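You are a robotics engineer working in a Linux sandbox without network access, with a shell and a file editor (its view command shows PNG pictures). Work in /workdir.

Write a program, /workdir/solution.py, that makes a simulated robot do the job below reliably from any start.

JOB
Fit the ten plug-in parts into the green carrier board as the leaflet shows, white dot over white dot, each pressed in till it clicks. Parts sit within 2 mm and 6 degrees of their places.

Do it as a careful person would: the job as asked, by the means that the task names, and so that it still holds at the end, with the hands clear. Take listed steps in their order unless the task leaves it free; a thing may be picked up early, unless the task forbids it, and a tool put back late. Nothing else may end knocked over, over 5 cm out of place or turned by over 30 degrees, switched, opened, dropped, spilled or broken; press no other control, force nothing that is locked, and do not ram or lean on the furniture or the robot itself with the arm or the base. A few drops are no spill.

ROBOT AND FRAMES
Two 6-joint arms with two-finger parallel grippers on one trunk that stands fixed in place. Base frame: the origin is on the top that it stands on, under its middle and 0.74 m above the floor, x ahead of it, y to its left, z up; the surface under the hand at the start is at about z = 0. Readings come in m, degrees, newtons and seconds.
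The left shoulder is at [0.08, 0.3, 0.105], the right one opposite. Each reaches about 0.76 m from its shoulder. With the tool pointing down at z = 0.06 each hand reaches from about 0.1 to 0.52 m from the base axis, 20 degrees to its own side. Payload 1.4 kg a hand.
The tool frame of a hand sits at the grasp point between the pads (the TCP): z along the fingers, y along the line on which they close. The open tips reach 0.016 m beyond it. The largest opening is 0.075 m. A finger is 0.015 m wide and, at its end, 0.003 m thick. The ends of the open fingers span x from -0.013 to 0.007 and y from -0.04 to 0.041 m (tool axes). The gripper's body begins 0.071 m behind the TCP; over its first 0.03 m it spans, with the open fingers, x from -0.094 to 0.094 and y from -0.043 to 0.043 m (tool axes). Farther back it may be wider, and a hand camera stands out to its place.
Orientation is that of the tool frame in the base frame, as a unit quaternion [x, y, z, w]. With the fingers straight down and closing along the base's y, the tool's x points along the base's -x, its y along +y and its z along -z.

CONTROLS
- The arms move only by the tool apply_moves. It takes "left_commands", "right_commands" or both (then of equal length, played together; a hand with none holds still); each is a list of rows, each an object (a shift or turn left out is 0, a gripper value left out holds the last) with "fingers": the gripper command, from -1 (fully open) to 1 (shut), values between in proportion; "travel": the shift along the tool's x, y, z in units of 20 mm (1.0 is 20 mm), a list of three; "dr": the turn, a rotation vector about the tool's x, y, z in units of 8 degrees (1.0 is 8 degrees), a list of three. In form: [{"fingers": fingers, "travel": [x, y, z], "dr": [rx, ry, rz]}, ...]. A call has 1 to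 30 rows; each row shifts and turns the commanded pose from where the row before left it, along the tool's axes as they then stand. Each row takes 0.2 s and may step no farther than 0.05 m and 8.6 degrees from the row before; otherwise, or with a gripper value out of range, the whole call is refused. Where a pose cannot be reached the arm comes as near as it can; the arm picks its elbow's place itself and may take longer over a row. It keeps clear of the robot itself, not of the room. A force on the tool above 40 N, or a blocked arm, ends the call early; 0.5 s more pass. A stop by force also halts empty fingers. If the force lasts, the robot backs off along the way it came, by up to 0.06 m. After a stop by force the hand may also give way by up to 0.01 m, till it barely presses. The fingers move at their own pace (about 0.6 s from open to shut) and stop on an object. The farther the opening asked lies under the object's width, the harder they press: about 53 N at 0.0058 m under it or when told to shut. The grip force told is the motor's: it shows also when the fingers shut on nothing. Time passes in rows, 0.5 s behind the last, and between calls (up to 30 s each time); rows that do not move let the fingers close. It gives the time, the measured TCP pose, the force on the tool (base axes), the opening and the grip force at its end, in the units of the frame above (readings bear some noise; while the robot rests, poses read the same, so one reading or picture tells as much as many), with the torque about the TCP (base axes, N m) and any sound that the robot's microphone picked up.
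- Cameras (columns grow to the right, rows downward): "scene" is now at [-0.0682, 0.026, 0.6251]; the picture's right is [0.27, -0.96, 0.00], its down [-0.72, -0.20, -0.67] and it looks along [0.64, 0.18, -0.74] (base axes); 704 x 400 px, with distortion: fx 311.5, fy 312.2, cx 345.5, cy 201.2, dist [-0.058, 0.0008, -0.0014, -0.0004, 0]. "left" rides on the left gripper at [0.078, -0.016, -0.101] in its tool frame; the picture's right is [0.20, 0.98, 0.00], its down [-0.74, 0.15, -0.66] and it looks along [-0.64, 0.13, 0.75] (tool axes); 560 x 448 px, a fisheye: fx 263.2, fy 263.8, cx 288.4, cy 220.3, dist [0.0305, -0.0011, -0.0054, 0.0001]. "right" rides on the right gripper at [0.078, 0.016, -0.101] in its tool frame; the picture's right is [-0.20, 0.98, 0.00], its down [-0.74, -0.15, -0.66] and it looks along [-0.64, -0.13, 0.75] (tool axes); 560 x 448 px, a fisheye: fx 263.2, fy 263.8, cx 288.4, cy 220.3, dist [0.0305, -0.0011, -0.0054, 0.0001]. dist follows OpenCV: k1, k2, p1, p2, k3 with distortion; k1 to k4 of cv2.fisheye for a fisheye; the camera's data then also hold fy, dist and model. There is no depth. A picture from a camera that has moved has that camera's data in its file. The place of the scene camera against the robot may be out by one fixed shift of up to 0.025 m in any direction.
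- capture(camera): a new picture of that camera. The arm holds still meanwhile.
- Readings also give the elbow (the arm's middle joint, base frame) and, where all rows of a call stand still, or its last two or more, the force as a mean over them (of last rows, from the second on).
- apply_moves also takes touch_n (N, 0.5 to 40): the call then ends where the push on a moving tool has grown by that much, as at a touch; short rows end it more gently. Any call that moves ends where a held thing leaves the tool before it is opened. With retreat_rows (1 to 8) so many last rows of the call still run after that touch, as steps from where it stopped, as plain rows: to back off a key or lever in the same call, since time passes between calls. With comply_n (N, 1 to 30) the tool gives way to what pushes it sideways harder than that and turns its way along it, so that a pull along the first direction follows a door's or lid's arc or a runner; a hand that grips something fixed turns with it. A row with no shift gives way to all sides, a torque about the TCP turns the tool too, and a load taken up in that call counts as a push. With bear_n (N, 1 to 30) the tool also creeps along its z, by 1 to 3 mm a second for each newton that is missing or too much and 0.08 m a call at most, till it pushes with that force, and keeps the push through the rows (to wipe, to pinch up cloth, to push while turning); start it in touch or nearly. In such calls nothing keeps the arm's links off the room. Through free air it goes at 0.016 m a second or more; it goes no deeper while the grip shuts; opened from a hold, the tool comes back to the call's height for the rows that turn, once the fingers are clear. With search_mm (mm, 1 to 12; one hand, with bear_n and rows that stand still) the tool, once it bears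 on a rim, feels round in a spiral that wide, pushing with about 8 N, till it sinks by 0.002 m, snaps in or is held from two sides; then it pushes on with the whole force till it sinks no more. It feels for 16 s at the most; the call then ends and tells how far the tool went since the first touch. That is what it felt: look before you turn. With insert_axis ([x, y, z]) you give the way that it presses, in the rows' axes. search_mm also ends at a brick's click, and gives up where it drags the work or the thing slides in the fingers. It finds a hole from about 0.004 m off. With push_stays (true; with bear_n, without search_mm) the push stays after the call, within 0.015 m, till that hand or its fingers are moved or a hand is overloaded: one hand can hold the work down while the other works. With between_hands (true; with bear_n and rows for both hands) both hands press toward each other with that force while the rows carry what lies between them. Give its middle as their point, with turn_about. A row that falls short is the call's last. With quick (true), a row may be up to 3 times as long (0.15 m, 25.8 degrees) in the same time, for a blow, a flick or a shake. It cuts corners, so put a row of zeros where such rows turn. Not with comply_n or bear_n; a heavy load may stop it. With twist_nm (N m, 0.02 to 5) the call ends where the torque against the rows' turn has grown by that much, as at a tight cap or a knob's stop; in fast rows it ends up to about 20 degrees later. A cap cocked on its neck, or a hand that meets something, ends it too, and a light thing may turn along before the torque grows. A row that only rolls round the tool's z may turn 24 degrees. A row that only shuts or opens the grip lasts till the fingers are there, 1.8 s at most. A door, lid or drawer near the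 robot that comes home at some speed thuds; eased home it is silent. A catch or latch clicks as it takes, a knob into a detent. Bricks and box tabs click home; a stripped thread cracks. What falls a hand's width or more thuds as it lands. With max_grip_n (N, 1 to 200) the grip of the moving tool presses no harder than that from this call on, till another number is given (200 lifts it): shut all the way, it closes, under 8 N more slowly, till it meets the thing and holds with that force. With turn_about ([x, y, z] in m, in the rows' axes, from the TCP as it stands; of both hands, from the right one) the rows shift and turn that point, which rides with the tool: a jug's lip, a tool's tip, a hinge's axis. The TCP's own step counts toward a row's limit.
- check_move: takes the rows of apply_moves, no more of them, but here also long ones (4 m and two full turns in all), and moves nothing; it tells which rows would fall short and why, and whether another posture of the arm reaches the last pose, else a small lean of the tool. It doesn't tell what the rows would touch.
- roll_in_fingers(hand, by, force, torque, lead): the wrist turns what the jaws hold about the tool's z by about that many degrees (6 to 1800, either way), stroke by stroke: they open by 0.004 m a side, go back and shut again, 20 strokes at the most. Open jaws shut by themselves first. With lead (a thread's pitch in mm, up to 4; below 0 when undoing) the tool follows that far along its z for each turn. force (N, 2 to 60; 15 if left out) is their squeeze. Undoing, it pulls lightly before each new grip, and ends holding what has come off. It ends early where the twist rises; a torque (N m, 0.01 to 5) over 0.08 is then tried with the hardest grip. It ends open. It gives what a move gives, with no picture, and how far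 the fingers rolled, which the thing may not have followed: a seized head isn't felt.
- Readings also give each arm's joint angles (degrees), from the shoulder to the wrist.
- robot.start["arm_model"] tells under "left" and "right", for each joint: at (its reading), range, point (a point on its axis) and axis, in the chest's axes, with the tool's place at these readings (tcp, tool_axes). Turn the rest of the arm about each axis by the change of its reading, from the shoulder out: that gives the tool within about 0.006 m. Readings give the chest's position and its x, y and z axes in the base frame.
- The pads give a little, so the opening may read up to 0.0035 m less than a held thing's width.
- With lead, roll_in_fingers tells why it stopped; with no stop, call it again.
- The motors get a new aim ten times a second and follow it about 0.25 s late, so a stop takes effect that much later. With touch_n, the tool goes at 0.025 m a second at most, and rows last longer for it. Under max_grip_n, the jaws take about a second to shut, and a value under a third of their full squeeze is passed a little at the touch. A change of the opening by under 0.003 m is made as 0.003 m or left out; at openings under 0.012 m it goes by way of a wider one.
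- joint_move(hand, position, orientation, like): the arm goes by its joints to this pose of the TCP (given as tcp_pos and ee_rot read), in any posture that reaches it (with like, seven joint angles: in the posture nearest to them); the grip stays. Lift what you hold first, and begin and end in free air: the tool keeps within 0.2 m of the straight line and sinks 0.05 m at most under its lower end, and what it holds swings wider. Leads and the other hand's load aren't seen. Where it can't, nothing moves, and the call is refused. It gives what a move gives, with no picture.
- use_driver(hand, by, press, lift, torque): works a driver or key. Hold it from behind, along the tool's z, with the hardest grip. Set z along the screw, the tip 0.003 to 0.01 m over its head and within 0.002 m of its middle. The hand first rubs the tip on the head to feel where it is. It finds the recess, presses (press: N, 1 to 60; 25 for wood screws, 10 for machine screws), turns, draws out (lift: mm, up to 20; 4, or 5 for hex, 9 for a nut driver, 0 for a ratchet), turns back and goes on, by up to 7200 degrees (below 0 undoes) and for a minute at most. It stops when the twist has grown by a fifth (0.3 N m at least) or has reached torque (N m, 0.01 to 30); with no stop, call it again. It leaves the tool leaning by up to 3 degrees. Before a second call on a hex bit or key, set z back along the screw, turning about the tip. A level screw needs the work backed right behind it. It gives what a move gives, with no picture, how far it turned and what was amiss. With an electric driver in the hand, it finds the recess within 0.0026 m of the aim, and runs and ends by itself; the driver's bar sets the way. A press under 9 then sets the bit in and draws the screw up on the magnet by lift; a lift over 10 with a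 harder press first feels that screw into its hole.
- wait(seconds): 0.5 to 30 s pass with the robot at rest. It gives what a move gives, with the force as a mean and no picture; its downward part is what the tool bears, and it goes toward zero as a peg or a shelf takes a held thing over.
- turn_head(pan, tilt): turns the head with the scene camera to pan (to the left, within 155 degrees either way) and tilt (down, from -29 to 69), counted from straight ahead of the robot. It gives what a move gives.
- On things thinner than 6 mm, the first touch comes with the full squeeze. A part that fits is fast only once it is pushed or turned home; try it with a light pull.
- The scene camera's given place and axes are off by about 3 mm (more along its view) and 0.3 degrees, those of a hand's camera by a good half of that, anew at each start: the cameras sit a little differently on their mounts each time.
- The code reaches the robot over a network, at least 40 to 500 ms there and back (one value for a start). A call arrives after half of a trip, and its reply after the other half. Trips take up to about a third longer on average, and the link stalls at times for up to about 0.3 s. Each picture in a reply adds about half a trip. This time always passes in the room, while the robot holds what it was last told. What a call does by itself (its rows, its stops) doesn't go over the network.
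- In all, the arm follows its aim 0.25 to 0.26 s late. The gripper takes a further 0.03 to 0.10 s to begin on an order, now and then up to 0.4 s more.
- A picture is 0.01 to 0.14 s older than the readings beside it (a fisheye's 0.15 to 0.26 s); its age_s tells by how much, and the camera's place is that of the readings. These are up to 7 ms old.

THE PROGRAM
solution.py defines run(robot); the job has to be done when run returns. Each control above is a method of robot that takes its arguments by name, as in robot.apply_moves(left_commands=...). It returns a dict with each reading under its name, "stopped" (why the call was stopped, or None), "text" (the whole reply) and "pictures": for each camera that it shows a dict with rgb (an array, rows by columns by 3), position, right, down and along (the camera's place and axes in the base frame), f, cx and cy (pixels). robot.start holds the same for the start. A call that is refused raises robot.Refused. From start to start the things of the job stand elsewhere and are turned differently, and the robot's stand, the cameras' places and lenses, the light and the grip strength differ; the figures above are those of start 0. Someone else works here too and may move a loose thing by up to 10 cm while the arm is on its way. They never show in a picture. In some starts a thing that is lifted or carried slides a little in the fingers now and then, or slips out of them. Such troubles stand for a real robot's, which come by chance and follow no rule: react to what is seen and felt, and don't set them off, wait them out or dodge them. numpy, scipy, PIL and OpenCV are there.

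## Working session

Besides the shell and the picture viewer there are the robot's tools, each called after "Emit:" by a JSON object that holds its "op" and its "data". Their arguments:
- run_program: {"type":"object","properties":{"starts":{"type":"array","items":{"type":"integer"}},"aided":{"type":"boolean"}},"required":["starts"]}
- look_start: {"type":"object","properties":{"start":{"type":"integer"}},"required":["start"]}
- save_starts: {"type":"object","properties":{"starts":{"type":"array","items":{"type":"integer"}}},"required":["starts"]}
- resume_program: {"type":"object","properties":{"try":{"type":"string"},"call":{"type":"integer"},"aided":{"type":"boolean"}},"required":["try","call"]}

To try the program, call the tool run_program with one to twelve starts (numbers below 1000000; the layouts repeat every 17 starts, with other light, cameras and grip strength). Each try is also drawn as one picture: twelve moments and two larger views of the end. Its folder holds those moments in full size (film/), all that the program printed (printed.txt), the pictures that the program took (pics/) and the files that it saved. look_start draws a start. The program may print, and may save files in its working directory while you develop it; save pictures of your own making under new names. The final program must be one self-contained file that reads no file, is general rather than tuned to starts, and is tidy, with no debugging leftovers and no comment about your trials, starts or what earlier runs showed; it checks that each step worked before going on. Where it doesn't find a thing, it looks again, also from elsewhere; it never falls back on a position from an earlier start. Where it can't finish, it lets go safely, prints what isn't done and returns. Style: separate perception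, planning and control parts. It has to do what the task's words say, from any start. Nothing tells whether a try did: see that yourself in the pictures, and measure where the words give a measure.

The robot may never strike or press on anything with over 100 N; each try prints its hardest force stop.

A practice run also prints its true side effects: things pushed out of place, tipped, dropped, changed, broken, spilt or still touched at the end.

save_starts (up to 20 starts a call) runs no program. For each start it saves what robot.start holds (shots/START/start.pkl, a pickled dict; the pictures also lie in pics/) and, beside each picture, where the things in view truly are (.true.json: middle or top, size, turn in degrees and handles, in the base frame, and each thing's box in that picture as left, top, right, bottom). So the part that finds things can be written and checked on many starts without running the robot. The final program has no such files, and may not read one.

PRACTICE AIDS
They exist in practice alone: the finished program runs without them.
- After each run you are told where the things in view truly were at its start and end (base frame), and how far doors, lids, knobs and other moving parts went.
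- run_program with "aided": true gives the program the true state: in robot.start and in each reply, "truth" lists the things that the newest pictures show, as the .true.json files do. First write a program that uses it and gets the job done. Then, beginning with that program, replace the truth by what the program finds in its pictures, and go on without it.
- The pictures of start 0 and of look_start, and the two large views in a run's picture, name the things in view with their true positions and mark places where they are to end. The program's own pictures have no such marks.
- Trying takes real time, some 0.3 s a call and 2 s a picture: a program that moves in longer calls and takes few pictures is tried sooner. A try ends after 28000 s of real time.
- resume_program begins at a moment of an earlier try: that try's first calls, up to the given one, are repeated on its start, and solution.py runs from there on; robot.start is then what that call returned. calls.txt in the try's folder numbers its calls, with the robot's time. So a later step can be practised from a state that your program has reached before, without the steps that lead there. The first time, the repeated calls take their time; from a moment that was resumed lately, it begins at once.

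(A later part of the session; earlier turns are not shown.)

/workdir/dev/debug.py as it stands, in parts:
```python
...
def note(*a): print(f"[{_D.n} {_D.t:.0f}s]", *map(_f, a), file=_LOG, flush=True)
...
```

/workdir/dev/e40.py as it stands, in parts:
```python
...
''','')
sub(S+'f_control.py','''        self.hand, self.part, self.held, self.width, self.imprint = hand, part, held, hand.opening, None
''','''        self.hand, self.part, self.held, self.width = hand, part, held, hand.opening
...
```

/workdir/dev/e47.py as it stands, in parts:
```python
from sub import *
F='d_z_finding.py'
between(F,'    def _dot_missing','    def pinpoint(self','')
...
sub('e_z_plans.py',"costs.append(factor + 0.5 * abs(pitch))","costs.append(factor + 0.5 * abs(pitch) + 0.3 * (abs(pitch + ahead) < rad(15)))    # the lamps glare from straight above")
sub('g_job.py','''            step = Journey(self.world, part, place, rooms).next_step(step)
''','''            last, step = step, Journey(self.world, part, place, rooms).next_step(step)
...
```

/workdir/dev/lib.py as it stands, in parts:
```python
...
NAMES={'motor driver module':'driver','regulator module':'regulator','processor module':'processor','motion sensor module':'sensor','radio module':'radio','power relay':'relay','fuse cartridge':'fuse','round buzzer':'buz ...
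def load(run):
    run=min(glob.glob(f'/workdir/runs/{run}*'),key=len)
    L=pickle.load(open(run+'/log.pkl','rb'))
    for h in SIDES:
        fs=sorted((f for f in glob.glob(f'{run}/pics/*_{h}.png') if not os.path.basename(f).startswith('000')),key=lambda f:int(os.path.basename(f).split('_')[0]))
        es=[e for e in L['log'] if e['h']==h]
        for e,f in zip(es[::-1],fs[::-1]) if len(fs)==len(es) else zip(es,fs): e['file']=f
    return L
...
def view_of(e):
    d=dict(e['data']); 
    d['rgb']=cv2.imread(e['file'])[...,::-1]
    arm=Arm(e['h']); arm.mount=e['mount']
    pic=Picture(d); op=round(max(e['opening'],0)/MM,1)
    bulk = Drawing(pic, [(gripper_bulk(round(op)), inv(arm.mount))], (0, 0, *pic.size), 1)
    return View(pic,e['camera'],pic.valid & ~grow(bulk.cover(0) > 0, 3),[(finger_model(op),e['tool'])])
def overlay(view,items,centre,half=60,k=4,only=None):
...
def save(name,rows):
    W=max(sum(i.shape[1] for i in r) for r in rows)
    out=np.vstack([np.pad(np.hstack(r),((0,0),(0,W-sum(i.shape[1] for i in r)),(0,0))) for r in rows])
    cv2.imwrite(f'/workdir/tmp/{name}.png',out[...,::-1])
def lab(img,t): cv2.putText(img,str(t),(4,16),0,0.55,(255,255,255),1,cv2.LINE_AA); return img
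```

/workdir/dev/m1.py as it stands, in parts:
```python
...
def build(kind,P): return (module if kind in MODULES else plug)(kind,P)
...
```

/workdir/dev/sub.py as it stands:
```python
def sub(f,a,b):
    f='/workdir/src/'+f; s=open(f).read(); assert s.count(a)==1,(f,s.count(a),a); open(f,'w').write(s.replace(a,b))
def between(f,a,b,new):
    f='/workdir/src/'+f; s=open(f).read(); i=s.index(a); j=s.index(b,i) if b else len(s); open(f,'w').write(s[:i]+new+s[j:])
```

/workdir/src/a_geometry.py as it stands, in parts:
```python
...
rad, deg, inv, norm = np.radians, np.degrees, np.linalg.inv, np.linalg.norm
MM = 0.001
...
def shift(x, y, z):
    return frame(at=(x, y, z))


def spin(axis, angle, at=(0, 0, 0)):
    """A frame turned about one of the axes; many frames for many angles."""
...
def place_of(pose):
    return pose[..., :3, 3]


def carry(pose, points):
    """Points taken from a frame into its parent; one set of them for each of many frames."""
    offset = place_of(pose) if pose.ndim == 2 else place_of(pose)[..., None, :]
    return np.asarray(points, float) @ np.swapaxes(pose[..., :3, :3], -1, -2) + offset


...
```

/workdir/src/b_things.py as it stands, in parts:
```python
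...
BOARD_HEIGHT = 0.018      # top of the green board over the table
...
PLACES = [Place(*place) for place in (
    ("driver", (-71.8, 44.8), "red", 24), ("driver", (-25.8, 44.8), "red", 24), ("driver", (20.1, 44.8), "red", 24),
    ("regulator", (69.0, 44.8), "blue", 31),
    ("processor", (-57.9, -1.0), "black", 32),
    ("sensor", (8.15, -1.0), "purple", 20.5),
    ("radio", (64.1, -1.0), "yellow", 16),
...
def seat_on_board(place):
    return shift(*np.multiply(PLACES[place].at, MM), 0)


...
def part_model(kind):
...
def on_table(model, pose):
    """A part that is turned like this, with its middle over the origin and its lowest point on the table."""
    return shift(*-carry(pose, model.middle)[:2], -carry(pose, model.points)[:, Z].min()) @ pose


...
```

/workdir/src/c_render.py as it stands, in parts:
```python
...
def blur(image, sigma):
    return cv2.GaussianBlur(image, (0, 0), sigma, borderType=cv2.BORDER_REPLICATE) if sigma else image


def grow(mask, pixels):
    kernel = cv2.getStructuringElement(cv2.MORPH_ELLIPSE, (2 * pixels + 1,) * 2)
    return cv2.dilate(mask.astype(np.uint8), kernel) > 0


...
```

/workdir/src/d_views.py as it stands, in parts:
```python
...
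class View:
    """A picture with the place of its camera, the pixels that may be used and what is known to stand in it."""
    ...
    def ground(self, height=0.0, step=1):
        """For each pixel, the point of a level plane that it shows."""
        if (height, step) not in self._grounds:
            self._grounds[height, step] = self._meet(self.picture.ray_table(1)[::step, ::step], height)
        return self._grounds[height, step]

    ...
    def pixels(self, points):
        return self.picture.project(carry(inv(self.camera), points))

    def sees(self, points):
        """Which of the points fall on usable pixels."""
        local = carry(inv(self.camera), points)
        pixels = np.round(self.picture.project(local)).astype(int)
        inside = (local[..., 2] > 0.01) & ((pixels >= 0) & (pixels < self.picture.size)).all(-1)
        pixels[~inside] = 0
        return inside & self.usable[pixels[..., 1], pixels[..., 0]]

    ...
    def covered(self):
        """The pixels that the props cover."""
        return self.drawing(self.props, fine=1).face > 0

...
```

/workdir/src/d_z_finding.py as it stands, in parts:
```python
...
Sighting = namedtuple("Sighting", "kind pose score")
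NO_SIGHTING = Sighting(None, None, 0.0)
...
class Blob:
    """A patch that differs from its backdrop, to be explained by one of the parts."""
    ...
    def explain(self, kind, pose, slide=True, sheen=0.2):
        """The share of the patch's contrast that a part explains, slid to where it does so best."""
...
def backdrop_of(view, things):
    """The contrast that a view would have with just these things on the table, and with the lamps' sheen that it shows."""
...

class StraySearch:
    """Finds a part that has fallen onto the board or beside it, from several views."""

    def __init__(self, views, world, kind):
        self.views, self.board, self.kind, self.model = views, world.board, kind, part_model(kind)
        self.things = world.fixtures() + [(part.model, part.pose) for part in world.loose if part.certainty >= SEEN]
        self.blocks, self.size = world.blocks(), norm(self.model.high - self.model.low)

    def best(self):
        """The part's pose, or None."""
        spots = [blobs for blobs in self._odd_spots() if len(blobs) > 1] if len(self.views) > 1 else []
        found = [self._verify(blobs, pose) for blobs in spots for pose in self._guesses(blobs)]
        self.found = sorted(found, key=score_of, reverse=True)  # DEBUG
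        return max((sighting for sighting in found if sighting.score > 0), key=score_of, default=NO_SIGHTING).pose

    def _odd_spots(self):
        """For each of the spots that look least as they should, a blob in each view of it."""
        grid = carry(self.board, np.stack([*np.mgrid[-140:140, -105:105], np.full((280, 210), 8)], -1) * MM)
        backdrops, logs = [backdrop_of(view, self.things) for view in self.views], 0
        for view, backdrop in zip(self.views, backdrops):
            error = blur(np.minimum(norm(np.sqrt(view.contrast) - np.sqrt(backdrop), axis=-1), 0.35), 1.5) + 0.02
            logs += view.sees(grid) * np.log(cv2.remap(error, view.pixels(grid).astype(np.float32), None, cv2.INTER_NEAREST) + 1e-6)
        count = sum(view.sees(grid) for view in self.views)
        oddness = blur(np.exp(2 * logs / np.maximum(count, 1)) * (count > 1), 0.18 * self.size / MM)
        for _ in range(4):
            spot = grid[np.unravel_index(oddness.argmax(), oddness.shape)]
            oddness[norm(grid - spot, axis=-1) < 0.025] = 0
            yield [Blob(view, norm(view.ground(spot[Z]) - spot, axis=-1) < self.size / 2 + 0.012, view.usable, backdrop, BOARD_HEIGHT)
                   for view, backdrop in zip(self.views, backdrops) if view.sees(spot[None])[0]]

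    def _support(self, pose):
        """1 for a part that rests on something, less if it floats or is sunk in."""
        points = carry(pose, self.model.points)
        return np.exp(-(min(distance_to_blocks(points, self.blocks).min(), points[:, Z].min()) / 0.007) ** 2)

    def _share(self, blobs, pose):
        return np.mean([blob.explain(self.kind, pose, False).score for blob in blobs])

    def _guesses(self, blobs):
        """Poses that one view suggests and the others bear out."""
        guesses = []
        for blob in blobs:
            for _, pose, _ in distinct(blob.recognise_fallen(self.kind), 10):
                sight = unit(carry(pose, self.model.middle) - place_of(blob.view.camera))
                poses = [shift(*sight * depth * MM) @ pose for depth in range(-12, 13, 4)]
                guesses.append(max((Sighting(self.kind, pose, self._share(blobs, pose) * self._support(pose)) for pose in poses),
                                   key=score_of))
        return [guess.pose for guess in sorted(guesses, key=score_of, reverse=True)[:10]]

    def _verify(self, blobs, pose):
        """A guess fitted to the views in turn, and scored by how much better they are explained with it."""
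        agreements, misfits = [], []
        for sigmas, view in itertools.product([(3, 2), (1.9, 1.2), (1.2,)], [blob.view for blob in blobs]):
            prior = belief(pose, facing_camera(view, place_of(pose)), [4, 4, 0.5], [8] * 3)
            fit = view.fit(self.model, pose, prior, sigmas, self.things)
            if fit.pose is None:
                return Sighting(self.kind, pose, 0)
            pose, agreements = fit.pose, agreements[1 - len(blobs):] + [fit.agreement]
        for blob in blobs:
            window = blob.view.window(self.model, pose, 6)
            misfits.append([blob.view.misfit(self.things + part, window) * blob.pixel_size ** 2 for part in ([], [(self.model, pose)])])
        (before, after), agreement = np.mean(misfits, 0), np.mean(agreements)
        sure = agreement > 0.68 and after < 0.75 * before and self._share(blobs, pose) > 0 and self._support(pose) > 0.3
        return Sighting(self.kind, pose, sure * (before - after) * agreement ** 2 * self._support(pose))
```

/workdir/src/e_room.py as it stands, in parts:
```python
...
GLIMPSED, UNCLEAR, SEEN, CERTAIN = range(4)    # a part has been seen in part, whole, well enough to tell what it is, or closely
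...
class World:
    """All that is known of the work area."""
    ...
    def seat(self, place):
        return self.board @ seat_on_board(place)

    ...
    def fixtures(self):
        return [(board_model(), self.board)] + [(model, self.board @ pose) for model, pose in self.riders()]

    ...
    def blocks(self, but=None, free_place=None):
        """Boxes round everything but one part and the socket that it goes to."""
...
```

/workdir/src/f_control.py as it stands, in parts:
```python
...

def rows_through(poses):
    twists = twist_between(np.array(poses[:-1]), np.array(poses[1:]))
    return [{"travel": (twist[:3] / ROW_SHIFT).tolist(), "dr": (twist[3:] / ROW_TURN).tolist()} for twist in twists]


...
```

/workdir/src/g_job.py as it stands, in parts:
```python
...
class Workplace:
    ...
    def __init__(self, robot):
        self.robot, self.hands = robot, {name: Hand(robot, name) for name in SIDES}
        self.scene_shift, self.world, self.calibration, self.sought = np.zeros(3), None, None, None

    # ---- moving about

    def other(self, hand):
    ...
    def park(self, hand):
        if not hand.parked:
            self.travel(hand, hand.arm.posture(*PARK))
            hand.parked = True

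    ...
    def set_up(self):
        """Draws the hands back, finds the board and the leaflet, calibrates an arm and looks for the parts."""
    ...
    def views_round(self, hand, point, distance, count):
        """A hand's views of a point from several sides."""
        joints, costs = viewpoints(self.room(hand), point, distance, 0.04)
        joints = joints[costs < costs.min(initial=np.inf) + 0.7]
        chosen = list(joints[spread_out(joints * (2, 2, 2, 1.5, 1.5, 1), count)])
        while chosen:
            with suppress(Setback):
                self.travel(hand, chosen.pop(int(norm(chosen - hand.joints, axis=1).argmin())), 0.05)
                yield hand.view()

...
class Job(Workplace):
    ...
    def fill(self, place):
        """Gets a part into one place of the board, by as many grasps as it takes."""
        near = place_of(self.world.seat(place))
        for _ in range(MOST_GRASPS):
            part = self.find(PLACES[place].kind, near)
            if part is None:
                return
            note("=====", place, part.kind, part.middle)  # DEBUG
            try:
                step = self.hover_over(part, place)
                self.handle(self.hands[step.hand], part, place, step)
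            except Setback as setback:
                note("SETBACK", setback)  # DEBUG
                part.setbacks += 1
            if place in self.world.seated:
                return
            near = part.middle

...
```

```bash
cd /workdir/dev && cat > s1.py <<'EOF'
from lib import *
S=pickle.load(open('strays.pkl','rb'))
def setup(o):
    views=[]
    for x in o['views']:
        v=view_of(x); c=min(o['cameras'],key=lambda c:norm(place_of(c)-place_of(v.camera)))
        views.append(View(v.picture,c,v.usable&~grow(v.covered(),2)))
    w=World(o['board'],shift(0.6,0,0)); w.seated=set(o['seated'])
    return views,w
if __name__=='__main__':
    rows=[]
    for i in map(int,sys.argv[1:]):
        o=S[i]; views,w=setup(o); c=np.array(o['t']['centre']) if o['t'] else carry(o['pose'],part_model(o['kind']).middle)
        rows.append([lab(overlay(v,[],c,45,3)[0],i) for v in views])
        s=StraySearch(views,w,o['kind'])
        print(i,[round(norm((b[0].middle-c)[:2])*1000) for b in s._odd_spots() if b])
    save('s1',rows)
EOF
python s1.py 14 27 35 37 39
```

```text
14 [6, 42, 24, 18]
27 [61, 137, 72, 56]
35 [7, 15, 65, 32]
37 [5, 156, 22, 73]
39 [12, 12, 100, 80]
```

View /workdir/tmp/s1.png

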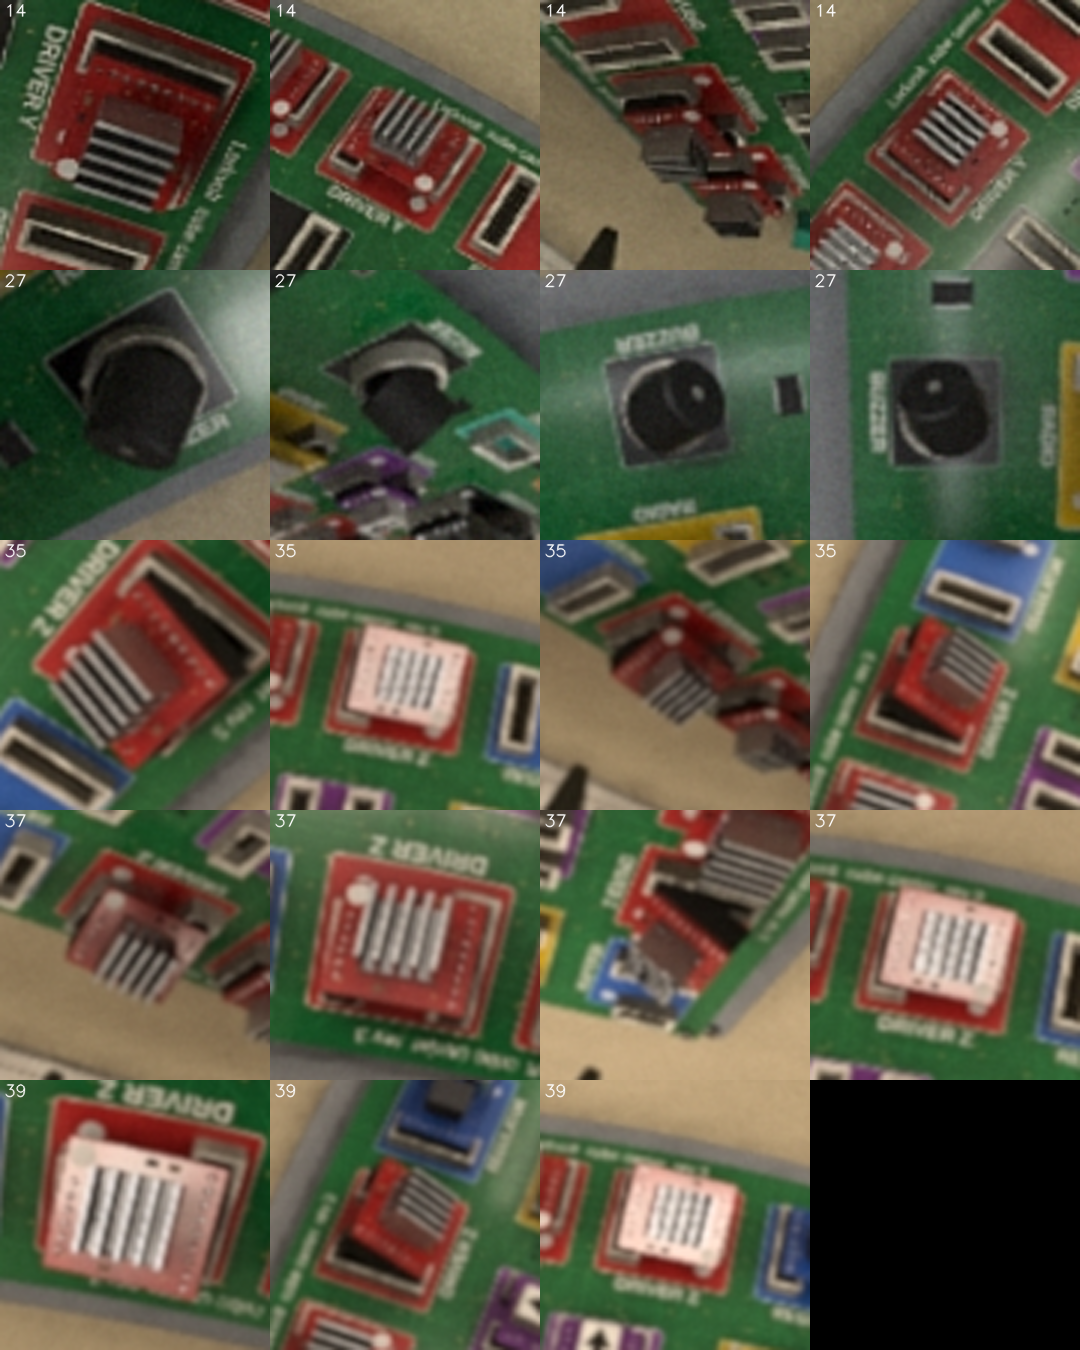

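```bash
cd /workdir/dev && cat > e1.py <<'EOF'
from sub import *
between('d_z_finding.py','class StraySearch:','    def _support(self, pose):','''class StraySearch:
    """Finds a part that has fallen onto the board or beside it, from several views."""

    def __init__(self, views, world, kind):
        self.views, self.board, self.kind, self.model = views, world.board, kind, part_model(kind)
        self.things = world.fixtures() + [(part.model, part.pose) for part in world.loose if part.certainty >= SEEN]
        self.blocks, self.size = world.blocks(), norm(self.model.high - self.model.low)
        self.seats = [world.seat(index) for index, place in enumerate(PLACES) if place.kind == kind and index not in world.seated]
        self.backdrops = [backdrop_of(view, self.things) for view in views]

    def best(self):
        """The part's pose, or None."""
        leads = [(spot, self._anyhow) for spot in self._odd_spots()]
        leads += [(carry(seat, self.model.middle), partial(self._half_in, seat)) for seat in self.seats]
        found = []
        for spot, guesses in leads:
            blobs = [Blob(view, norm(view.ground(spot[Z]) - spot, axis=-1) < self.size / 2 + 0.012, view.usable, backdrop, BOARD_HEIGHT)
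                     for view, backdrop in zip(self.views, self.backdrops) if view.sees(spot[None])[0]]
            if len(blobs) > 1:
                found += [self._verify(blobs, pose) for pose in guesses(blobs)]
        self.found = sorted(found, key=score_of, reverse=True)  # DEBUG
        return max((sighting for sighting in found if sighting.score > 0), key=score_of, default=NO_SIGHTING).pose

    def _odd_spots(self):
        """The spots that look least as they should."""
        grid = carry(self.board, np.stack([*np.mgrid[-140:140, -105:105], np.full((280, 210), 8)], -1) * MM)
        logs = count = np.zeros(grid.shape[:2])
        for view, backdrop in zip(self.views, self.backdrops):
            error = blur(np.minimum(norm(np.sqrt(view.contrast) - np.sqrt(backdrop), axis=-1), 0.35), 1.5) + 0.02
            error, seen = cv2.remap(error, view.pixels(grid).astype(np.float32), None, cv2.INTER_NEAREST), view.sees(grid)
            logs, count = logs + seen * np.log(error + 1e-6), count + seen
        oddness = blur(np.exp(2 * logs / np.maximum(count, 1)) * (count > 1), 0.18 * self.size / MM)
        for _ in range(4):
            spot = grid[np.unravel_index(oddness.argmax(), oddness.shape)]
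            oddness[norm(grid - spot, axis=-1) < 0.025] = 0
            yield spot

''')
sub('d_z_finding.py','''    def _guesses(self, blobs):
''','''    def _half_in(self, seat, blobs):
        """The likeliest poses of a part that has sunk into its socket, straight or on one side."""
        turns = [np.eye(4)] + [spin(Z, way) @ spin(X, tilt) @ spin(Z, -way)
                               for way in rad(np.arange(0, 360, 45)) for tilt in rad([14, 28, 42])]
        poses = [seat @ shift(0, 0, 0.001) @ on_table(self.model, turn) for turn in turns]
        return poses[:1] + sorted(poses[1:], key=partial(self._share, blobs))[-4:]

    def _anyhow(self, blobs):
''')
sub('d_z_finding.py','''        sure = agreement''','''        self.__dict__.setdefault("why", []).append((pose, np.round(agreements, 2), np.round([a / b for b, a in misfits], 2), after / before, self._share(blobs, pose), self._support(pose)))  # DEBUG
        sure = agreement''')
EOF
python e1.py; cat > s2.py <<'EOF'
from s1 import *
for i in map(int,sys.argv[1:]):
    o=S[i]; views,w=setup(o); m=part_model(o['kind']); c=np.array(o['t']['centre']) if o['t'] else np.zeros(3)
    s=StraySearch(views,w,o['kind']); p=s.best()
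    print(i,o['kind'],o['t'] and o['t']['tilt'],None if p is None else round(norm(carry(p,m.middle)-c)*1000))
    for p,a,r,rr,sh,su in sorted(s.why,key=lambda x:x[3])[:4]:
        print(f'    d{norm(carry(p,m.middle)-c)*1000:.0f} t{deg(np.arccos(p[2,2])):.0f}',a,f'{a.mean():.2f}',r,f'{rr:.2f} sh{sh:.2f} su{su:.2f}')
EOF
(python s2.py 14 15 27 > ../tmp/a.txt & python s2.py 35 37 39 > ../tmp/b.txt; wait); cat ../tmp/a.txt ../tmp/b.txt
```

```text
14 driver 0 None
    d2 t1 [0.85 0.85 0.89 0.84] 0.86 [0.83 0.65 0.72 0.85] 0.77 sh0.39 su0.93
    d2 t1 [0.84 0.84 0.9  0.84] 0.85 [0.82 0.66 0.73 0.85] 0.78 sh0.39 su0.92
    d2 t1 [0.84 0.84 0.9  0.84] 0.85 [0.82 0.66 0.73 0.85] 0.78 sh0.39 su0.92
    d2 t1 [0.84 0.85 0.9  0.84] 0.86 [0.83 0.66 0.73 0.85] 0.78 sh0.39 su0.92
15 driver 0 2
    d2 t1 [0.84 0.88 0.87 0.9 ] 0.87 [0.67 0.7  0.66 0.86] 0.72 sh0.29 su0.96
    d2 t2 [0.84 0.86 0.86 0.88] 0.86 [0.69 0.71 0.66 0.88] 0.73 sh0.31 su0.90
    d2 t2 [0.84 0.86 0.86 0.88] 0.86 [0.69 0.71 0.67 0.88] 0.73 sh0.31 su0.89
    d2 t4 [0.84 0.85 0.86 0.86] 0.85 [0.7  0.74 0.68 0.89] 0.75 sh0.30 su0.85
27 buzzer 45 None
    d2 t38 [0.74 0.89 0.6  0.87] 0.78 [0.84 0.65 0.85 0.84] 0.80 sh0.75 su0.89
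    d3 t37 [0.75 0.89 0.56 0.88] 0.77 [0.84 0.66 0.84 0.83] 0.80 sh0.74 su0.89
    d3 t43 [0.71 0.89 0.67 0.79] 0.77 [0.85 0.64 0.97 0.88] 0.84 sh0.68 su0.85
    d1 t35 [0.44 0.64 0.39 0.72] 0.55 [0.93 0.78 0.95 0.85] 0.89 sh0.47 su0.87
35 driver 29 None
    d1 t28 [0.86 0.92 0.89 0.92] 0.90 [0.67 0.34 0.56 0.67] 0.55 sh-0.09 su0.85
    d1 t28 [0.86 0.92 0.89 0.92] 0.90 [0.68 0.34 0.55 0.67] 0.55 sh-0.09 su0.86
    d1 t27 [0.85 0.93 0.83 0.88] 0.87 [0.66 0.33 0.6  0.72] 0.56 sh-0.13 su0.85
    d1 t28 [0.83 0.93 0.89 0.92] 0.89 [0.75 0.35 0.54 0.67] 0.57 sh-0.10 su0.85
37 driver 29 188
    d1 t30 [0.85 0.85 0.96 0.91] 0.89 [0.66 0.67 0.5  0.29] 0.52 sh-0.44 su0.86
    d0 t30 [0.84 0.85 0.95 0.91] 0.89 [0.68 0.65 0.51 0.3 ] 0.52 sh-0.26 su0.85
    d0 t30 [0.84 0.85 0.95 0.91] 0.89 [0.68 0.65 0.52 0.3 ] 0.52 sh-0.26 su0.85
    d0 t30 [0.84 0.85 0.96 0.91] 0.89 [0.67 0.66 0.51 0.29] 0.52 sh-0.26 su0.85
39 driver 29 None
    d2 t33 [0.72 0.76 0.9 ] 0.79 [0.58 0.8  0.39] 0.58 sh-0.72 su0.86
    d3 t33 [0.77 0.83 0.9 ] 0.83 [0.59 0.82 0.4 ] 0.59 sh-0.70 su0.92
    d5 t36 [0.73 0.77 0.85] 0.78 [0.54 0.85 0.42] 0.59 sh-0.61 su0.93
    d5 t35 [0.74 0.79 0.86] 0.80 [0.55 0.85 0.42] 0.59 sh-0.61 su0.93
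```

```bash
cd /workdir/dev && sed -i 's/after \/ before, self._share(blobs, pose), self._support(pose)))  # DEBUG/after \/ before, [blob.explain(self.kind, pose, False).score for blob in blobs], self._support(pose), before - after))  # DEBUG/' ../src/d_z_finding.py && cat > s3.py <<'EOF'
from s1 import *
out={}
for i in range(int(sys.argv[1]),len(S),2):
    o=S[i]; views,w=setup(o)
    s=StraySearch(views,w,o['kind']); s.why=[]; p=s.best(); out[i]=s.why
pickle.dump(out,open(f'../tmp/why{sys.argv[1]}.pkl','wb'))
EOF
time (python s3.py 0 & python s3.py 1; wait)
```

```text
Still running in the background as job /tmp/bash_jobs.1000/2c3479c55f98 (pid 9704).
```

```bash
cd /workdir/dev && cat > s4.py <<'EOF'
from lib import *
S=pickle.load(open('strays.pkl','rb')); W={**pickle.load(open('../tmp/why0.pkl','rb')),**pickle.load(open('../tmp/why1.pkl','rb'))}
def cls(o,p):
    c=carry(p,part_model(o['kind']).middle); ts=([o['t']] if o['t'] else [])+o['others']
    t=min(ts,key=lambda t:norm(c-t['centre'])); d=norm(c-t['centre'])
    B=inv(o['board']); seated=any(norm(carry(B,t['centre'])-carry(seat_on_board(q),part_model(PLACES[q].kind).middle))<0.008 for q in o['seated'])
    if d<0.008 and NAMES[t['name']]==o['kind'] and not seated: return 'T' if abs(deg(np.arccos(p[2,2]))-t['tilt'])<20 else 't'
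    return 'other' if d<0.02 and not seated else 'seated' if d<0.02 else 'F'
if __name__=='__main__':
  for i,o in enumerate(S):
    rows={}
    for p,a,r,rr,sh,su,gain in W[i]:
        k=cls(o,p); q=(1-rr)*a.mean()**2*su
        if k not in rows or q>rows[k][0]: rows[k]=(q,f'{k}: a{a.mean():.2f} r{rr:.2f}/{np.median(r):.2f} s{np.median(sh):.2f} g{gain*1e6:.0f}')
    print(i,o['kind'][:5],' | '.join(rows[k][1] for k in ('T','t','F','seated','other') if k in rows and (rows[k][0]>0.03 or k=='T')))
EOF
python s4.py
```

```text
0 radio T: a0.93 r0.54/0.60 s0.64 g1340 | F: a0.73 r0.54/0.56 s0.39 g1295 | other: a0.67 r0.62/0.58 s0.40 g1044
1 drive F: a0.71 r0.59/0.59 s0.60 g1421 | other: a0.71 r0.54/0.55 s0.60 g1518
2 drive F: a0.59 r0.55/0.55 s0.44 g1181 | other: a0.79 r0.38/0.39 s0.68 g1613
3 drive T: a0.88 r0.49/0.55 s0.44 g1250 | t: a0.64 r0.64/0.65 s0.15 g1019 | F: a0.84 r0.38/0.39 s0.58 g1411 | other: a0.62 r0.51/0.51 s0.23 g1125
4 senso T: a0.93 r0.40/0.41 s0.36 g1116 | seated: a0.89 r0.87/0.85 s0.41 g124 | other: a0.77 r0.61/0.54 s0.27 g1026
5 drive T: a0.68 r0.63/0.60 s0.62 g1085 | other: a0.69 r0.58/0.58 s0.39 g1221
6 proce T: a0.77 r0.59/0.56 s0.23 g1795 | other: a0.55 r0.82/0.80 s-0.08 g803
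7 buzze seated: a0.88 r0.94/0.94 s0.31 g53
8 drive T: a0.91 r0.53/0.51 s0.56 g1036 | t: a0.65 r0.82/0.81 s0.13 g409 | F: a0.62 r0.71/0.78 s0.21 g721 | other: a0.66 r0.49/0.52 s0.34 g1262
9 proce T: a0.84 r0.40/0.43 s0.77 g2636 | t: a0.71 r0.53/0.52 s0.78 g2307 | other: a0.53 r0.60/0.58 s0.20 g2002
10 radio T: a0.88 r0.54/0.56 s0.23 g1571 | t: a0.53 r0.79/0.78 s0.21 g627 | other: a0.49 r0.78/0.79 s-0.07 g776
11 drive T: a0.88 r0.46/0.40 s0.81 g1618 | F: a0.62 r0.69/0.66 s0.49 g985
12 drive T: a0.84 r0.70/0.71 s0.48 g733
13 fuse T: a0.88 r0.60/0.58 s0.45 g684 | t: a0.88 r0.58/0.55 s0.46 g704
14 drive T: a0.86 r0.77/0.77 s0.50 g562
15 drive T: a0.87 r0.72/0.69 s0.45 g617 | t: a0.65 r0.87/0.88 s0.24 g251
16 drive T: a0.84 r0.56/0.55 s0.43 g1077 | t: a0.50 r0.86/0.83 s0.09 g418 | seated: a0.58 r0.85/0.90 s0.11 g361 | other: a0.59 r0.84/0.87 s0.26 g430
17 regul T: a0.87 r0.60/0.58 s0.64 g1213 | F: a0.85 r0.50/0.46 s0.16 g557
18 regul T: a0.86 r0.58/0.57 s0.60 g1112 | t: a0.57 r0.74/0.73 s-0.25 g770 | other: a0.58 r0.88/0.88 s0.09 g323
19 senso T: a0.92 r0.50/0.43 s0.78 g1184 | t: a0.76 r0.59/0.51 s0.24 g985 | other: a0.62 r0.68/0.70 s0.24 g713
20 senso 
21 radio 
22 radio 
23 radio 
24 proce F: a0.55 r0.77/0.73 s-1.70 g460
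25 proce 
26 senso 
27 buzze T: a0.78 r0.80/0.84 s0.77 g297
28 buzze T: a0.82 r0.73/0.72 s0.79 g293 | t: a0.64 r0.81/0.81 s0.81 g211
29 buzze T: a0.86 r0.69/0.69 s0.68 g349 | t: a0.84 r0.69/0.69 s0.64 g350
30 drive T: a0.87 r0.39/0.39 s0.84 g2115 | t: a0.46 r0.70/0.70 s0.41 g958 | F: a0.68 r0.57/0.57 s0.39 g1159
31 proce 
32 relay 
33 fuse T: a0.88 r0.59/0.61 s0.51 g404 | t: a0.72 r0.75/0.80 s0.23 g226
34 drive T: a0.85 r0.72/0.69 s0.28 g791 | t: a0.56 r0.89/0.87 s-0.01 g301 | other: a0.66 r0.87/0.89 s0.14 g310
35 drive T: a0.90 r0.55/0.61 s0.37 g1035 | other: a0.64 r0.80/0.84 s0.12 g450
36 drive T: a0.86 r0.58/0.60 s0.42 g913 | F: a0.68 r0.89/0.90 s-0.24 g145 | other: a0.76 r0.34/0.35 s0.66 g1628
37 drive T: a0.89 r0.52/0.58 s-0.06 g996 | t: a0.50 r0.79/0.82 s-0.22 g443 | F: a0.66 r0.72/0.72 s0.35 g590 | other: a0.86 r0.53/0.53 s0.42 g908
38 fuse T: a0.82 r0.50/0.54 s0.67 g941 | F: a0.77 r0.86/0.86 s-0.07 g144 | other: a0.49 r0.72/0.77 s-1.29 g471
39 drive T: a0.83 r0.59/0.59 s-0.98 g1065 | t: a0.71 r0.65/0.59 s-0.97 g884 | F: a0.71 r0.76/0.82 s-2.22 g406 | other: a0.69 r0.71/0.70 s-0.29 g739
40 drive T: a0.87 r0.56/0.62 s0.38 g842 | t: a0.69 r0.80/0.85 s0.20 g347 | other: a0.61 r0.86/0.92 s-0.10 g260
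41 drive T: a0.84 r0.65/0.67 s0.47 g665 | F: a0.62 r0.84/0.85 s-0.46 g239 | other: a0.66 r0.80/0.81 s0.19 g361
42 drive T: a0.90 r0.68/0.69 s0.37 g665
43 senso T: a0.91 r0.60/0.56 s0.67 g792 | t: a0.68 r0.76/0.75 s0.14 g477
44 senso T: a0.91 r0.53/0.52 s0.67 g636 | t: a0.76 r0.65/0.60 s0.68 g508 | F: a0.63 r0.74/0.66 s-0.08 g562 | other: a0.59 r0.72/0.70 s0.10 g591
45 drive F: a0.90 r0.29/0.30 s0.58 g2210 | other: a0.92 r0.28/0.26 s0.85 g2017
46 drive 
47 drive T: a0.85 r0.57/0.55 s0.31 g1215 | t: a0.51 r0.86/0.83 s0.24 g392 | other: a0.48 r0.77/0.78 s-0.20 g686
48 drive T: a0.83 r0.46/0.49 s0.44 g1279 | t: a0.56 r0.71/0.72 s-0.12 g746
49 regul T: a0.87 r0.53/0.55 s0.49 g1229 | t: a0.54 r0.70/0.70 s0.24 g715 | other: a0.58 r0.75/0.74 s0.34 g694
50 regul T: a0.78 r0.53/0.57 s0.47 g1334 | t: a0.66 r0.59/0.64 s0.43 g1112 | other: a0.71 r0.60/0.61 s0.41 g1064
51 regul T: a0.84 r0.61/0.64 s0.54 g939 | t: a0.64 r0.73/0.76 s0.38 g634 | other: a0.71 r0.70/0.71 s0.32 g682
52 regul T: a0.89 r0.62/0.61 s0.58 g813 | t: a0.51 r0.84/0.84 s0.09 g329 | other: a0.63 r0.90/0.89 s0.12 g212
53 drive T: a0.76 r0.67/0.77 s0.46 g1367 | other: a0.62 r0.77/0.85 s0.08 g1003
54 drive T: a0.68 r0.77/0.77 s0.38 g943 | t: a0.48 r0.76/0.77 s0.31 g971
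55 drive T: a0.85 r0.61/0.58 s0.55 g1265 | t: a0.56 r0.72/0.70 s0.38 g844 | F: a0.87 r0.58/0.54 s0.62 g1685 | other: a0.88 r0.51/0.48 s0.79 g1904
56 drive T: a0.76 r0.54/0.52 s0.53 g1430 | t: a0.57 r0.60/0.57 s0.47 g1320 | F: a0.70 r0.92/0.91 s-0.49 g211 | other: a0.57 r0.62/0.56 s0.47 g1305
57 drive 
58 senso T: a0.93 r0.36/0.33 s0.82 g1060
59 fuse T: a0.88 r0.46/0.44 s0.32 g967 | t: a0.83 r0.52/0.51 s0.30 g889 | other: a0.81 r0.73/0.74 s0.34 g441
```

```bash
cd /workdir/dev && cat > s5.py <<'EOF'
from s4 import *
for pw in (2,4,6):
  res=[]
  for i,o in enumerate(S):
    c=[(g*a.mean()**pw*su,p) for p,a,r,rr,sh,su,g in W[i] if a.mean()>0.68 and rr<0.83 and max(sh)>0.15 and su>0.3]
    k=cls(o,max(c,key=lambda x:x[0])[1]) if c else '-'
    if k!='T' and (k!='-' or o['t']): res.append(f'{i}:{k}')
  print(pw,res)
EOF
python s5.py
```

```text
2 ['1:F', '2:other', '5:other', '36:other', '45:F', '54:-', '55:other']
4 ['1:F', '2:other', '5:other', '36:other', '45:F', '54:-', '55:other']
6 ['1:F', '2:other', '5:other', '45:F', '54:-', '55:other']
```

```bash
cd /workdir/dev && cat > e2.py <<'EOF'
from sub import *
between('d_z_finding.py','        self.__dict__.setdefault("why"','def __END__','''        share = max(blob.explain(self.kind, pose, False).score for blob in blobs)
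        sure = agreement > 0.68 and after < 0.83 * before and share > 0.15 and self._support(pose) > 0.3
        return Sighting(self.kind, pose, sure * (before - after) * agreement ** 6 * self._support(pose))
''') if False else None
s=open('/workdir/src/d_z_finding.py').read()
s=s[:s.index('        self.__dict__.setdefault("why"')]+'''        share = max(blob.explain(self.kind, pose, False).score for blob in blobs)
        sure = agreement > 0.68 and after < 0.83 * before and share > 0.15 and self._support(pose) > 0.3
        return Sighting(self.kind, pose, sure * (before - after) * agreement ** 6 * self._support(pose))
'''
open('/workdir/src/d_z_finding.py','w').write(s)
sub('f_control.py','''def rows_through(poses):''','''MISHAPS = Setback, ValueError, LookupError, ArithmeticError, cv2.error    # a picture may also defeat the reckoning


def rows_through(poses):''')
sub('g_job.py','''        with suppress(Setback):
            self.set_up()''','''        with suppress(*MISHAPS):
            self.set_up()''')
sub('g_job.py','''            with suppress(Setback):
                self.park(hand)
        missing''','''            with suppress(*MISHAPS):
                self.park(hand)
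        missing''')
sub('g_job.py','''            except Setback as setback:
                note("SETBACK", setback)  # DEBUG''','''            except MISHAPS as setback:
                note("SETBACK", setback)  # DEBUG''')
sub('g_job.py','''        except Setback as setback:
            note("   trouble:", setback)''','''        except MISHAPS as setback:
            note("   trouble:", setback)''')
sub('g_job.py','''            with suppress(Setback):
                look()''','''            with suppress(*MISHAPS):
                look()''')
EOF
python e2.py; cat debug.py; cat ../build.py; cat sum.sh brief.sh
```

```text
# ---------------- development only
import os, pickle, time as _time, traceback
np.set_printoptions(precision=3, suppress=True, linewidth=200)
_SC = np.r_[[1000] * 3, [57.296] * 3]
_NAMES = {'motor driver module':'driver','regulator module':'regulator','processor module':'processor','motion sensor module':'sensor','radio module':'radio','power relay':'relay','fuse cartridge':'fuse','round buzzer':'buzzer'}
class _D: most = 1100; n = 0; t = 0; log = []; truth = []; t0 = _time.time(); moves = []; wait = 0
class _Proxy:
    def __init__(s, r): s.r = r; s.start = r.start; s.Refused = r.Refused
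    def __getattr__(s, name):
        def f(**kw):
            t = _time.time()
            if _D.n > _D.most: raise SystemError('too many calls')
            try: out = getattr(s.r, name)(**kw)
            finally: _D.n += 1; _D.wait += _time.time() - t
            _D.t = out.get('time', _D.t); _D.last = out
            if out.get('truth'): _D.truth = out['truth']
            return out
        return f
def _f(x):
    if isinstance(x, list): return str(x)
    if isinstance(x, np.ndarray):
        if x.shape == (4, 4): return f"{(x[:3,3]*1000).round(1)} y{deg(heading(x)):.1f}"
        if x.shape == (6,) and np.abs(x).max() < 0.2: return str((x * _SC).round(1))
        if x.shape == (3,): return str((x * 1000).round(1))
        return str(x.round(2))
    if isinstance(x, (float, np.floating)): return f"{x:.2f}"
    return str(x)
_LOG = open('log.txt', 'w')
def note(*a): print(f"[{_D.n} {_D.t:.0f}s]", *map(_f, a), file=_LOG, flush=True)
def keep(hand, view):
    d = {k: v for k, v in _D.last['pictures'][hand.name].items() if k != 'rgb'}
    _D.log.append(dict(n=_D.n, h=hand.name, data=d, camera=view.camera, tool=hand.pose, joints=hand.joints.copy(), opening=hand.opening, mount=hand.arm.mount.copy(), truth=_D.truth, seated=set(_D.job.world.seated), wboard=_D.job.world.board, tag='view'))
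def said(hand, rows, options):
    r = hand.reply
    extra = [l for l in r['text'].split('\n') if not l.startswith(('left_', 'right_', 'time', 'chest', 'head', 'left joints', 'right joints', 'truth', 'stops so far'))]
    if options or r['stopped'] or any(extra): note('   call', hand.name, len(rows), {k: v for k, v in options.items() if k != 'insert_axis'}, place_of(hand.pose), 'F', r[hand.name + '_wrist_force'], 'w', r[hand.name + '_width'] * 1000, ' | '.join(extra)[:400])
def went(hand, path): _D.moves.append(dict(n=_D.n, h=hand.name, path=np.array(path), end=hand.joints.copy(), aim=hand.arm.read_joints(hand.aim), known=hand.aim_known))
def _true(kind, at):
    c = [t for t in _D.truth if _NAMES.get(t['name']) == kind]
    return min(c, key=lambda t: norm(np.subtract(t['centre'], at)), default=None)
def _vs(kind, pose):
    m = carry(pose, part_model(kind).middle); t = _true(kind, m)
    if t is None: return ''
    per = 360 / SYMMETRY[kind] if t['tilt'] < 45 else 360
    yaw = deg(heading(pose)) if pose[2, 2] > 0.7 else deg(np.arctan2(pose[0, 2], -pose[1, 2]))
    return f"| vs truth {((m - t['centre']) * 1000).round(0)} yaw {(yaw - t['yaw'] + per / 2) % per - per / 2:.0f} tilt {deg(np.arccos(np.clip(pose[2,2],-1,1))):.0f}/{t['tilt']}"
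def listed(job, view):
    if not view.picture.fisheye: note('scene', [(p.kind[:4] + '?' * max(2 - p.certainty, 0), (p.middle[:2] * 1000).round().tolist()) for p in job.world.loose])
def identified(job, blob, best, exactly):
    if best.kind is None: return note('   blob unexplained', blob.middle)
    if exactly or blob.view.picture.fisheye:
        note('   seen' + ' exactly' * exactly, best.kind, best.score, best.pose, 'whole' * bool(blob.whole), [(s.kind[:3], round(float(s.score), 3), round(deg(heading(s.pose)))) for s in blob.results] if exactly else '', _vs(best.kind, best.pose))
    if exactly: _D.log[-1].update(tag='look', kind=best.kind, pose=best.pose, score=best.score)
def planned(job, part, step):
    if step is None:
        _D.log.append(dict(n=_D.n, h='plan', board=job.world.board, leaflet=job.world.leaflet, seated=set(job.world.seated), loose=[(p.kind, p.pose, p.certainty, p is part, set(p.bad_grasps)) for p in job.world.loose], arms={n: (h.arm.joint_errors, h.arm.tool_error, h.arm.mount, h.arm.base_error) for n, h in job.hands.items()}))
        return note('   no plan')
    note('   plan', step.hand, f'{step.number}.{step.variant}', 'w', step.hold.width * 1000, 'pitch', round(deg(pitch_of(step.grasp))), 'cant', round(deg(step.grasp[2, 1])), 'final' if step.final else _f(step.target) + f' up {step.target[2,:3].round()}')
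def grasped(job, hand, part, step, off): note('   grasped w', hand.opening * 1000, 'N', hand.reply[hand.name + '_gripper_force'], 'off', off)
def in_hand(grip, fit):
    hand, part = grip.hand, grip.part
    if fit is None:
        _D.held = f"same {grip.imprint.last}"
        if not any(f.name == 'look_at_socket' for f in traceback.extract_stack()): note('   in hand', _D.held, _vs(part.kind, grip.pose))
        return _D.log[-1].update(tag='held', kind=part.kind, pose=grip.pose, score=grip.imprint.last[0])
    if grip.imprint: note('   MOVED?', getattr(grip.imprint, 'last', None), getattr(fit_held, 'all', None))
    if fit.pose is None:
        _D.log[-1].update(tag='lost', kind=part.kind, pose=grip.pose, score=0)
        return note('   in hand: none, w', hand.opening * 1000, _vs(part.kind, grip.pose))
    _D.held = f"p {fit.agreement:.2f} {(place_of(fit.pose) - place_of(grip.held)).round(4) * 1000}"
    if not any(f.name == 'look_at_socket' for f in traceback.extract_stack()): note('   in hand', _D.held, _vs(part.kind, hand.pose @ fit.pose))
    _D.log[-1].update(tag='held', kind=part.kind, pose=hand.pose @ fit.pose, score=fit.agreement)
def at_socket(job, grip, board, seat):
    note('   socket b', board.agreement, twist_between(job.world.board, board.pose)[:3], _D.held, 'OFF', (twist_between(seat, grip.pose) * _SC).round(1).tolist())
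    _D.log[-1].update(tag='socket', board=board.pose, seat=seat)
def poised(hand, lateral, dz, wrong): _D.poise.append((lateral[[0, 2]] * 1000).round(1).tolist() + [round(dz * 1000)])
_D.poise = []
def landed(job, hand, seat, held, aimed):
    note('   LANDED aimed', aimed * 1000, 'by readings', twist_between(seat, hand.pose @ held), 'F', hand.reply[hand.name + '_wrist_force'], len(_D.poise), _D.poise[0], _D.poise[-1]); _D.poise = []
def run(robot):
    _D.truth = robot.start.get('truth', [])
    _D.job = Job(_Proxy(robot))
    try: _D.job.run()
    except SystemError as e: print('CUT', e)
    finally:
        pickle.dump(dict(log=_D.log, moves=_D.moves), open('log.pkl', 'wb'))
        _LOG.close(); text = open('log.txt').read()
        print({k: text.count(k) for k in ('SETBACK', 'left the tool', ' miss ', '40 N', 'DROPPED', 'FAILED') if k in text})
        print('real', round(_time.time() - _D.t0), 'waiting', round(_D.wait), 'cpu', round(_time.process_time()), 'MB', __import__('resource').getrusage(0).ru_maxrss // 1024, 'calls', _D.n, 'sim', _D.t)

def strayed(job, views, kind, pose):
    note('   STRAY', len(views), 'views', kind, pose, '' if pose is None else _vs(kind, pose))
    _D.log.append(dict(n=_D.n, h='stray', kind=kind, pose=pose, board=job.world.board, seated=set(job.world.seated), cameras=[v.camera for v in views]))
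import glob, re, sys
parts=[open(f).read().strip('\n') for f in sorted(glob.glob('/workdir/src/*.py'))]
text='\n\n\n'.join(parts)+'\n'
out='/workdir/solution.py'
if sys.argv[1]=='final':
    text=''.join(l for l in text.splitlines(True) if not l.rstrip().endswith('# DEBUG')).replace("except Setback as setback:","except Setback:")
    out=sys.argv[2] if len(sys.argv)>2 else out
else:
    text='import os; os.environ.setdefault("OPENBLAS_NUM_THREADS","1")\n'+text+open('/workdir/dev/debug.py').read()
    if len(sys.argv)>2: text+='\n'+open(sys.argv[2]).read()
open(out,'w').write(text)
compile(text,'solution','exec'); print(len(text.splitlines()),'lines')
#!/bin/bash
# notable events of a run
for d in /workdir/runs/$1*; do echo "== $(basename $d): $(tail -3 $d/printed.txt | tr '\n' ' ' | cut -c1-150)"; grep -h "SETBACK\|trouble\|no plan\|bad hold\|Traceback\|Error\|CUT\|REFUSED\|pop\|thud\|stopped\|wide\|in hand: none\|out of reach" $d/log.txt | sed -E "s/ +/ /g; s/ F \[[^]]*\]//" | cut -c1-${W:-150} | head -${N:-12}; done
#!/bin/bash
# compact view of a run's log
grep -v "sync': 1\|   mount\|calibrate [0-9]" /workdir/runs/$1*/log.txt | sed -E "s/ +/ /g; s/ F \[[^]]*\]//; s/call (left|right) [0-9]+ //; s/\[\('[a-z]{3}'.*\)\] //" | cut -c1-${W:-170}
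```

```bash
cd /workdir/dev && cat > e3.py <<'EOF'
from sub import *
sub('f_control.py','''MISHAPS = Setback, ValueError, LookupError, ArithmeticError, cv2.error    # a picture may also defeat the reckoning


''','')
s=open('/workdir/src/g_job.py').read().replace('MISHAPS','self.mishaps')
s=s.replace('''self.sought = np.zeros(3), None, None, None
''','''self.sought = np.zeros(3), None, None, None
        # Besides plain setbacks, an odd picture may defeat the reckoning. The job goes on after either.
        self.mishaps = Setback, robot.Refused, ValueError, LookupError, ArithmeticError, cv2.error
''').replace('note("SETBACK", setback)','note("SETBACK", told(setback))')
open('/workdir/src/g_job.py','w').write(s)
s=open('/workdir/build.py').read().replace('''.replace("except Setback as setback:","except Setback:")''','''.replace(" as setback:",":")''')
open('/workdir/build.py','w').write(s)
open('/workdir/dev/debug.py','a').write('''
def told(e): return e if isinstance(e, Setback) else 'FAILED ' + ''.join(traceback.format_exception(e))
class suppress(suppress):
    def __exit__(s, t, e, tb):
        if isinstance(e, Exception) and not isinstance(e, (Setback, SystemError)): note(told(e))
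        return super().__exit__(t, e, tb)
''')
EOF
python e3.py; cd ..; python build.py dev; cat dev/plan_test.py; ls shots
```

```text
2520 lines
from truth import *
arms={h:Arm(h) for h in SIDES}
park={h:a.posture(rad(-80),0.22,0.15) for h,a in arms.items()}
for st in eval(sys.argv[1]):
    w=true_world(st); line=[]; t0=time.time(); print('start',st,'board',place_of(w.board),round(deg(heading(w.board))),len(w.loose),'parts')
    now=dict(park)
    for place in [0,1,2,3,4,5,6,9,7,8]:
        kind=PLACES[place].kind; c=[p for p in w.loose if p.kind==kind]
        if not c: line.append(kind+':missing'); continue
        part=c[0]; txt=kind[:4]+':'
        for n in range(6):
            rooms={h:Room(a,w.blocks(part,place),arm_rods(arms[o],park[o])) for (h,a),o in zip(arms.items(),list(arms)[::-1])}
            j=Journey(w,part,place,rooms); s=j.next_step()
            if s is None: txt+=f'NONE at {part.middle} plug {j.plugging.min():.1f}'; break
            a=arms[s.hand]; t=s.grasp; txt+='C' if abs(t[2,1])>0.05 else ''; t2=eased(s.target@s.hold.tool)
            txt+=f'{s.hand[0]}{deg(pitch_of(t)):.0f}>{deg(pitch_of(t2)):.0f}'.replace('-0>','0>').replace('>-0','>0').replace('0>0','')+(f'({j.cost:.1f})' if n==0 else '')+' '
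            q1=a.joints_for(raised(t,APPROACH)); q2=a.joints_for(raised(t2,APPROACH))
            o='left' if s.hand=='right' else 'right'
            if now[o] is not park[o]:
                if route(Room(arms[o],w.blocks(),arm_rods(a,park[s.hand])),now[o],park[o],0.04) is None: txt+='NOPARK '
                now[o]=park[o]
            if route(Room(a,w.blocks(),arm_rods(arms[o],park[o])),now[s.hand],q1,s.hold.width+FINGER_ROOM) is None: txt+='NOROUTE1 '
            if route(Room(a,w.blocks(part),arm_rods(arms[o],park[o])),q1,q2,s.hold.width,carry(inv(s.hold.tool),part.model.outline)) is None: txt+='NOROUTE2 '
            now[s.hand]=q2
            if s.final: w.loose.remove(part); w.seated.add(place); break
            part.pose=s.target
        line.append(txt)
    print('   ',' | '.join(line),round(time.time()-t0,1),flush=True)
0
1
10
11
12
13
14
15
16
2
3
4
5
6
7
8
9
```

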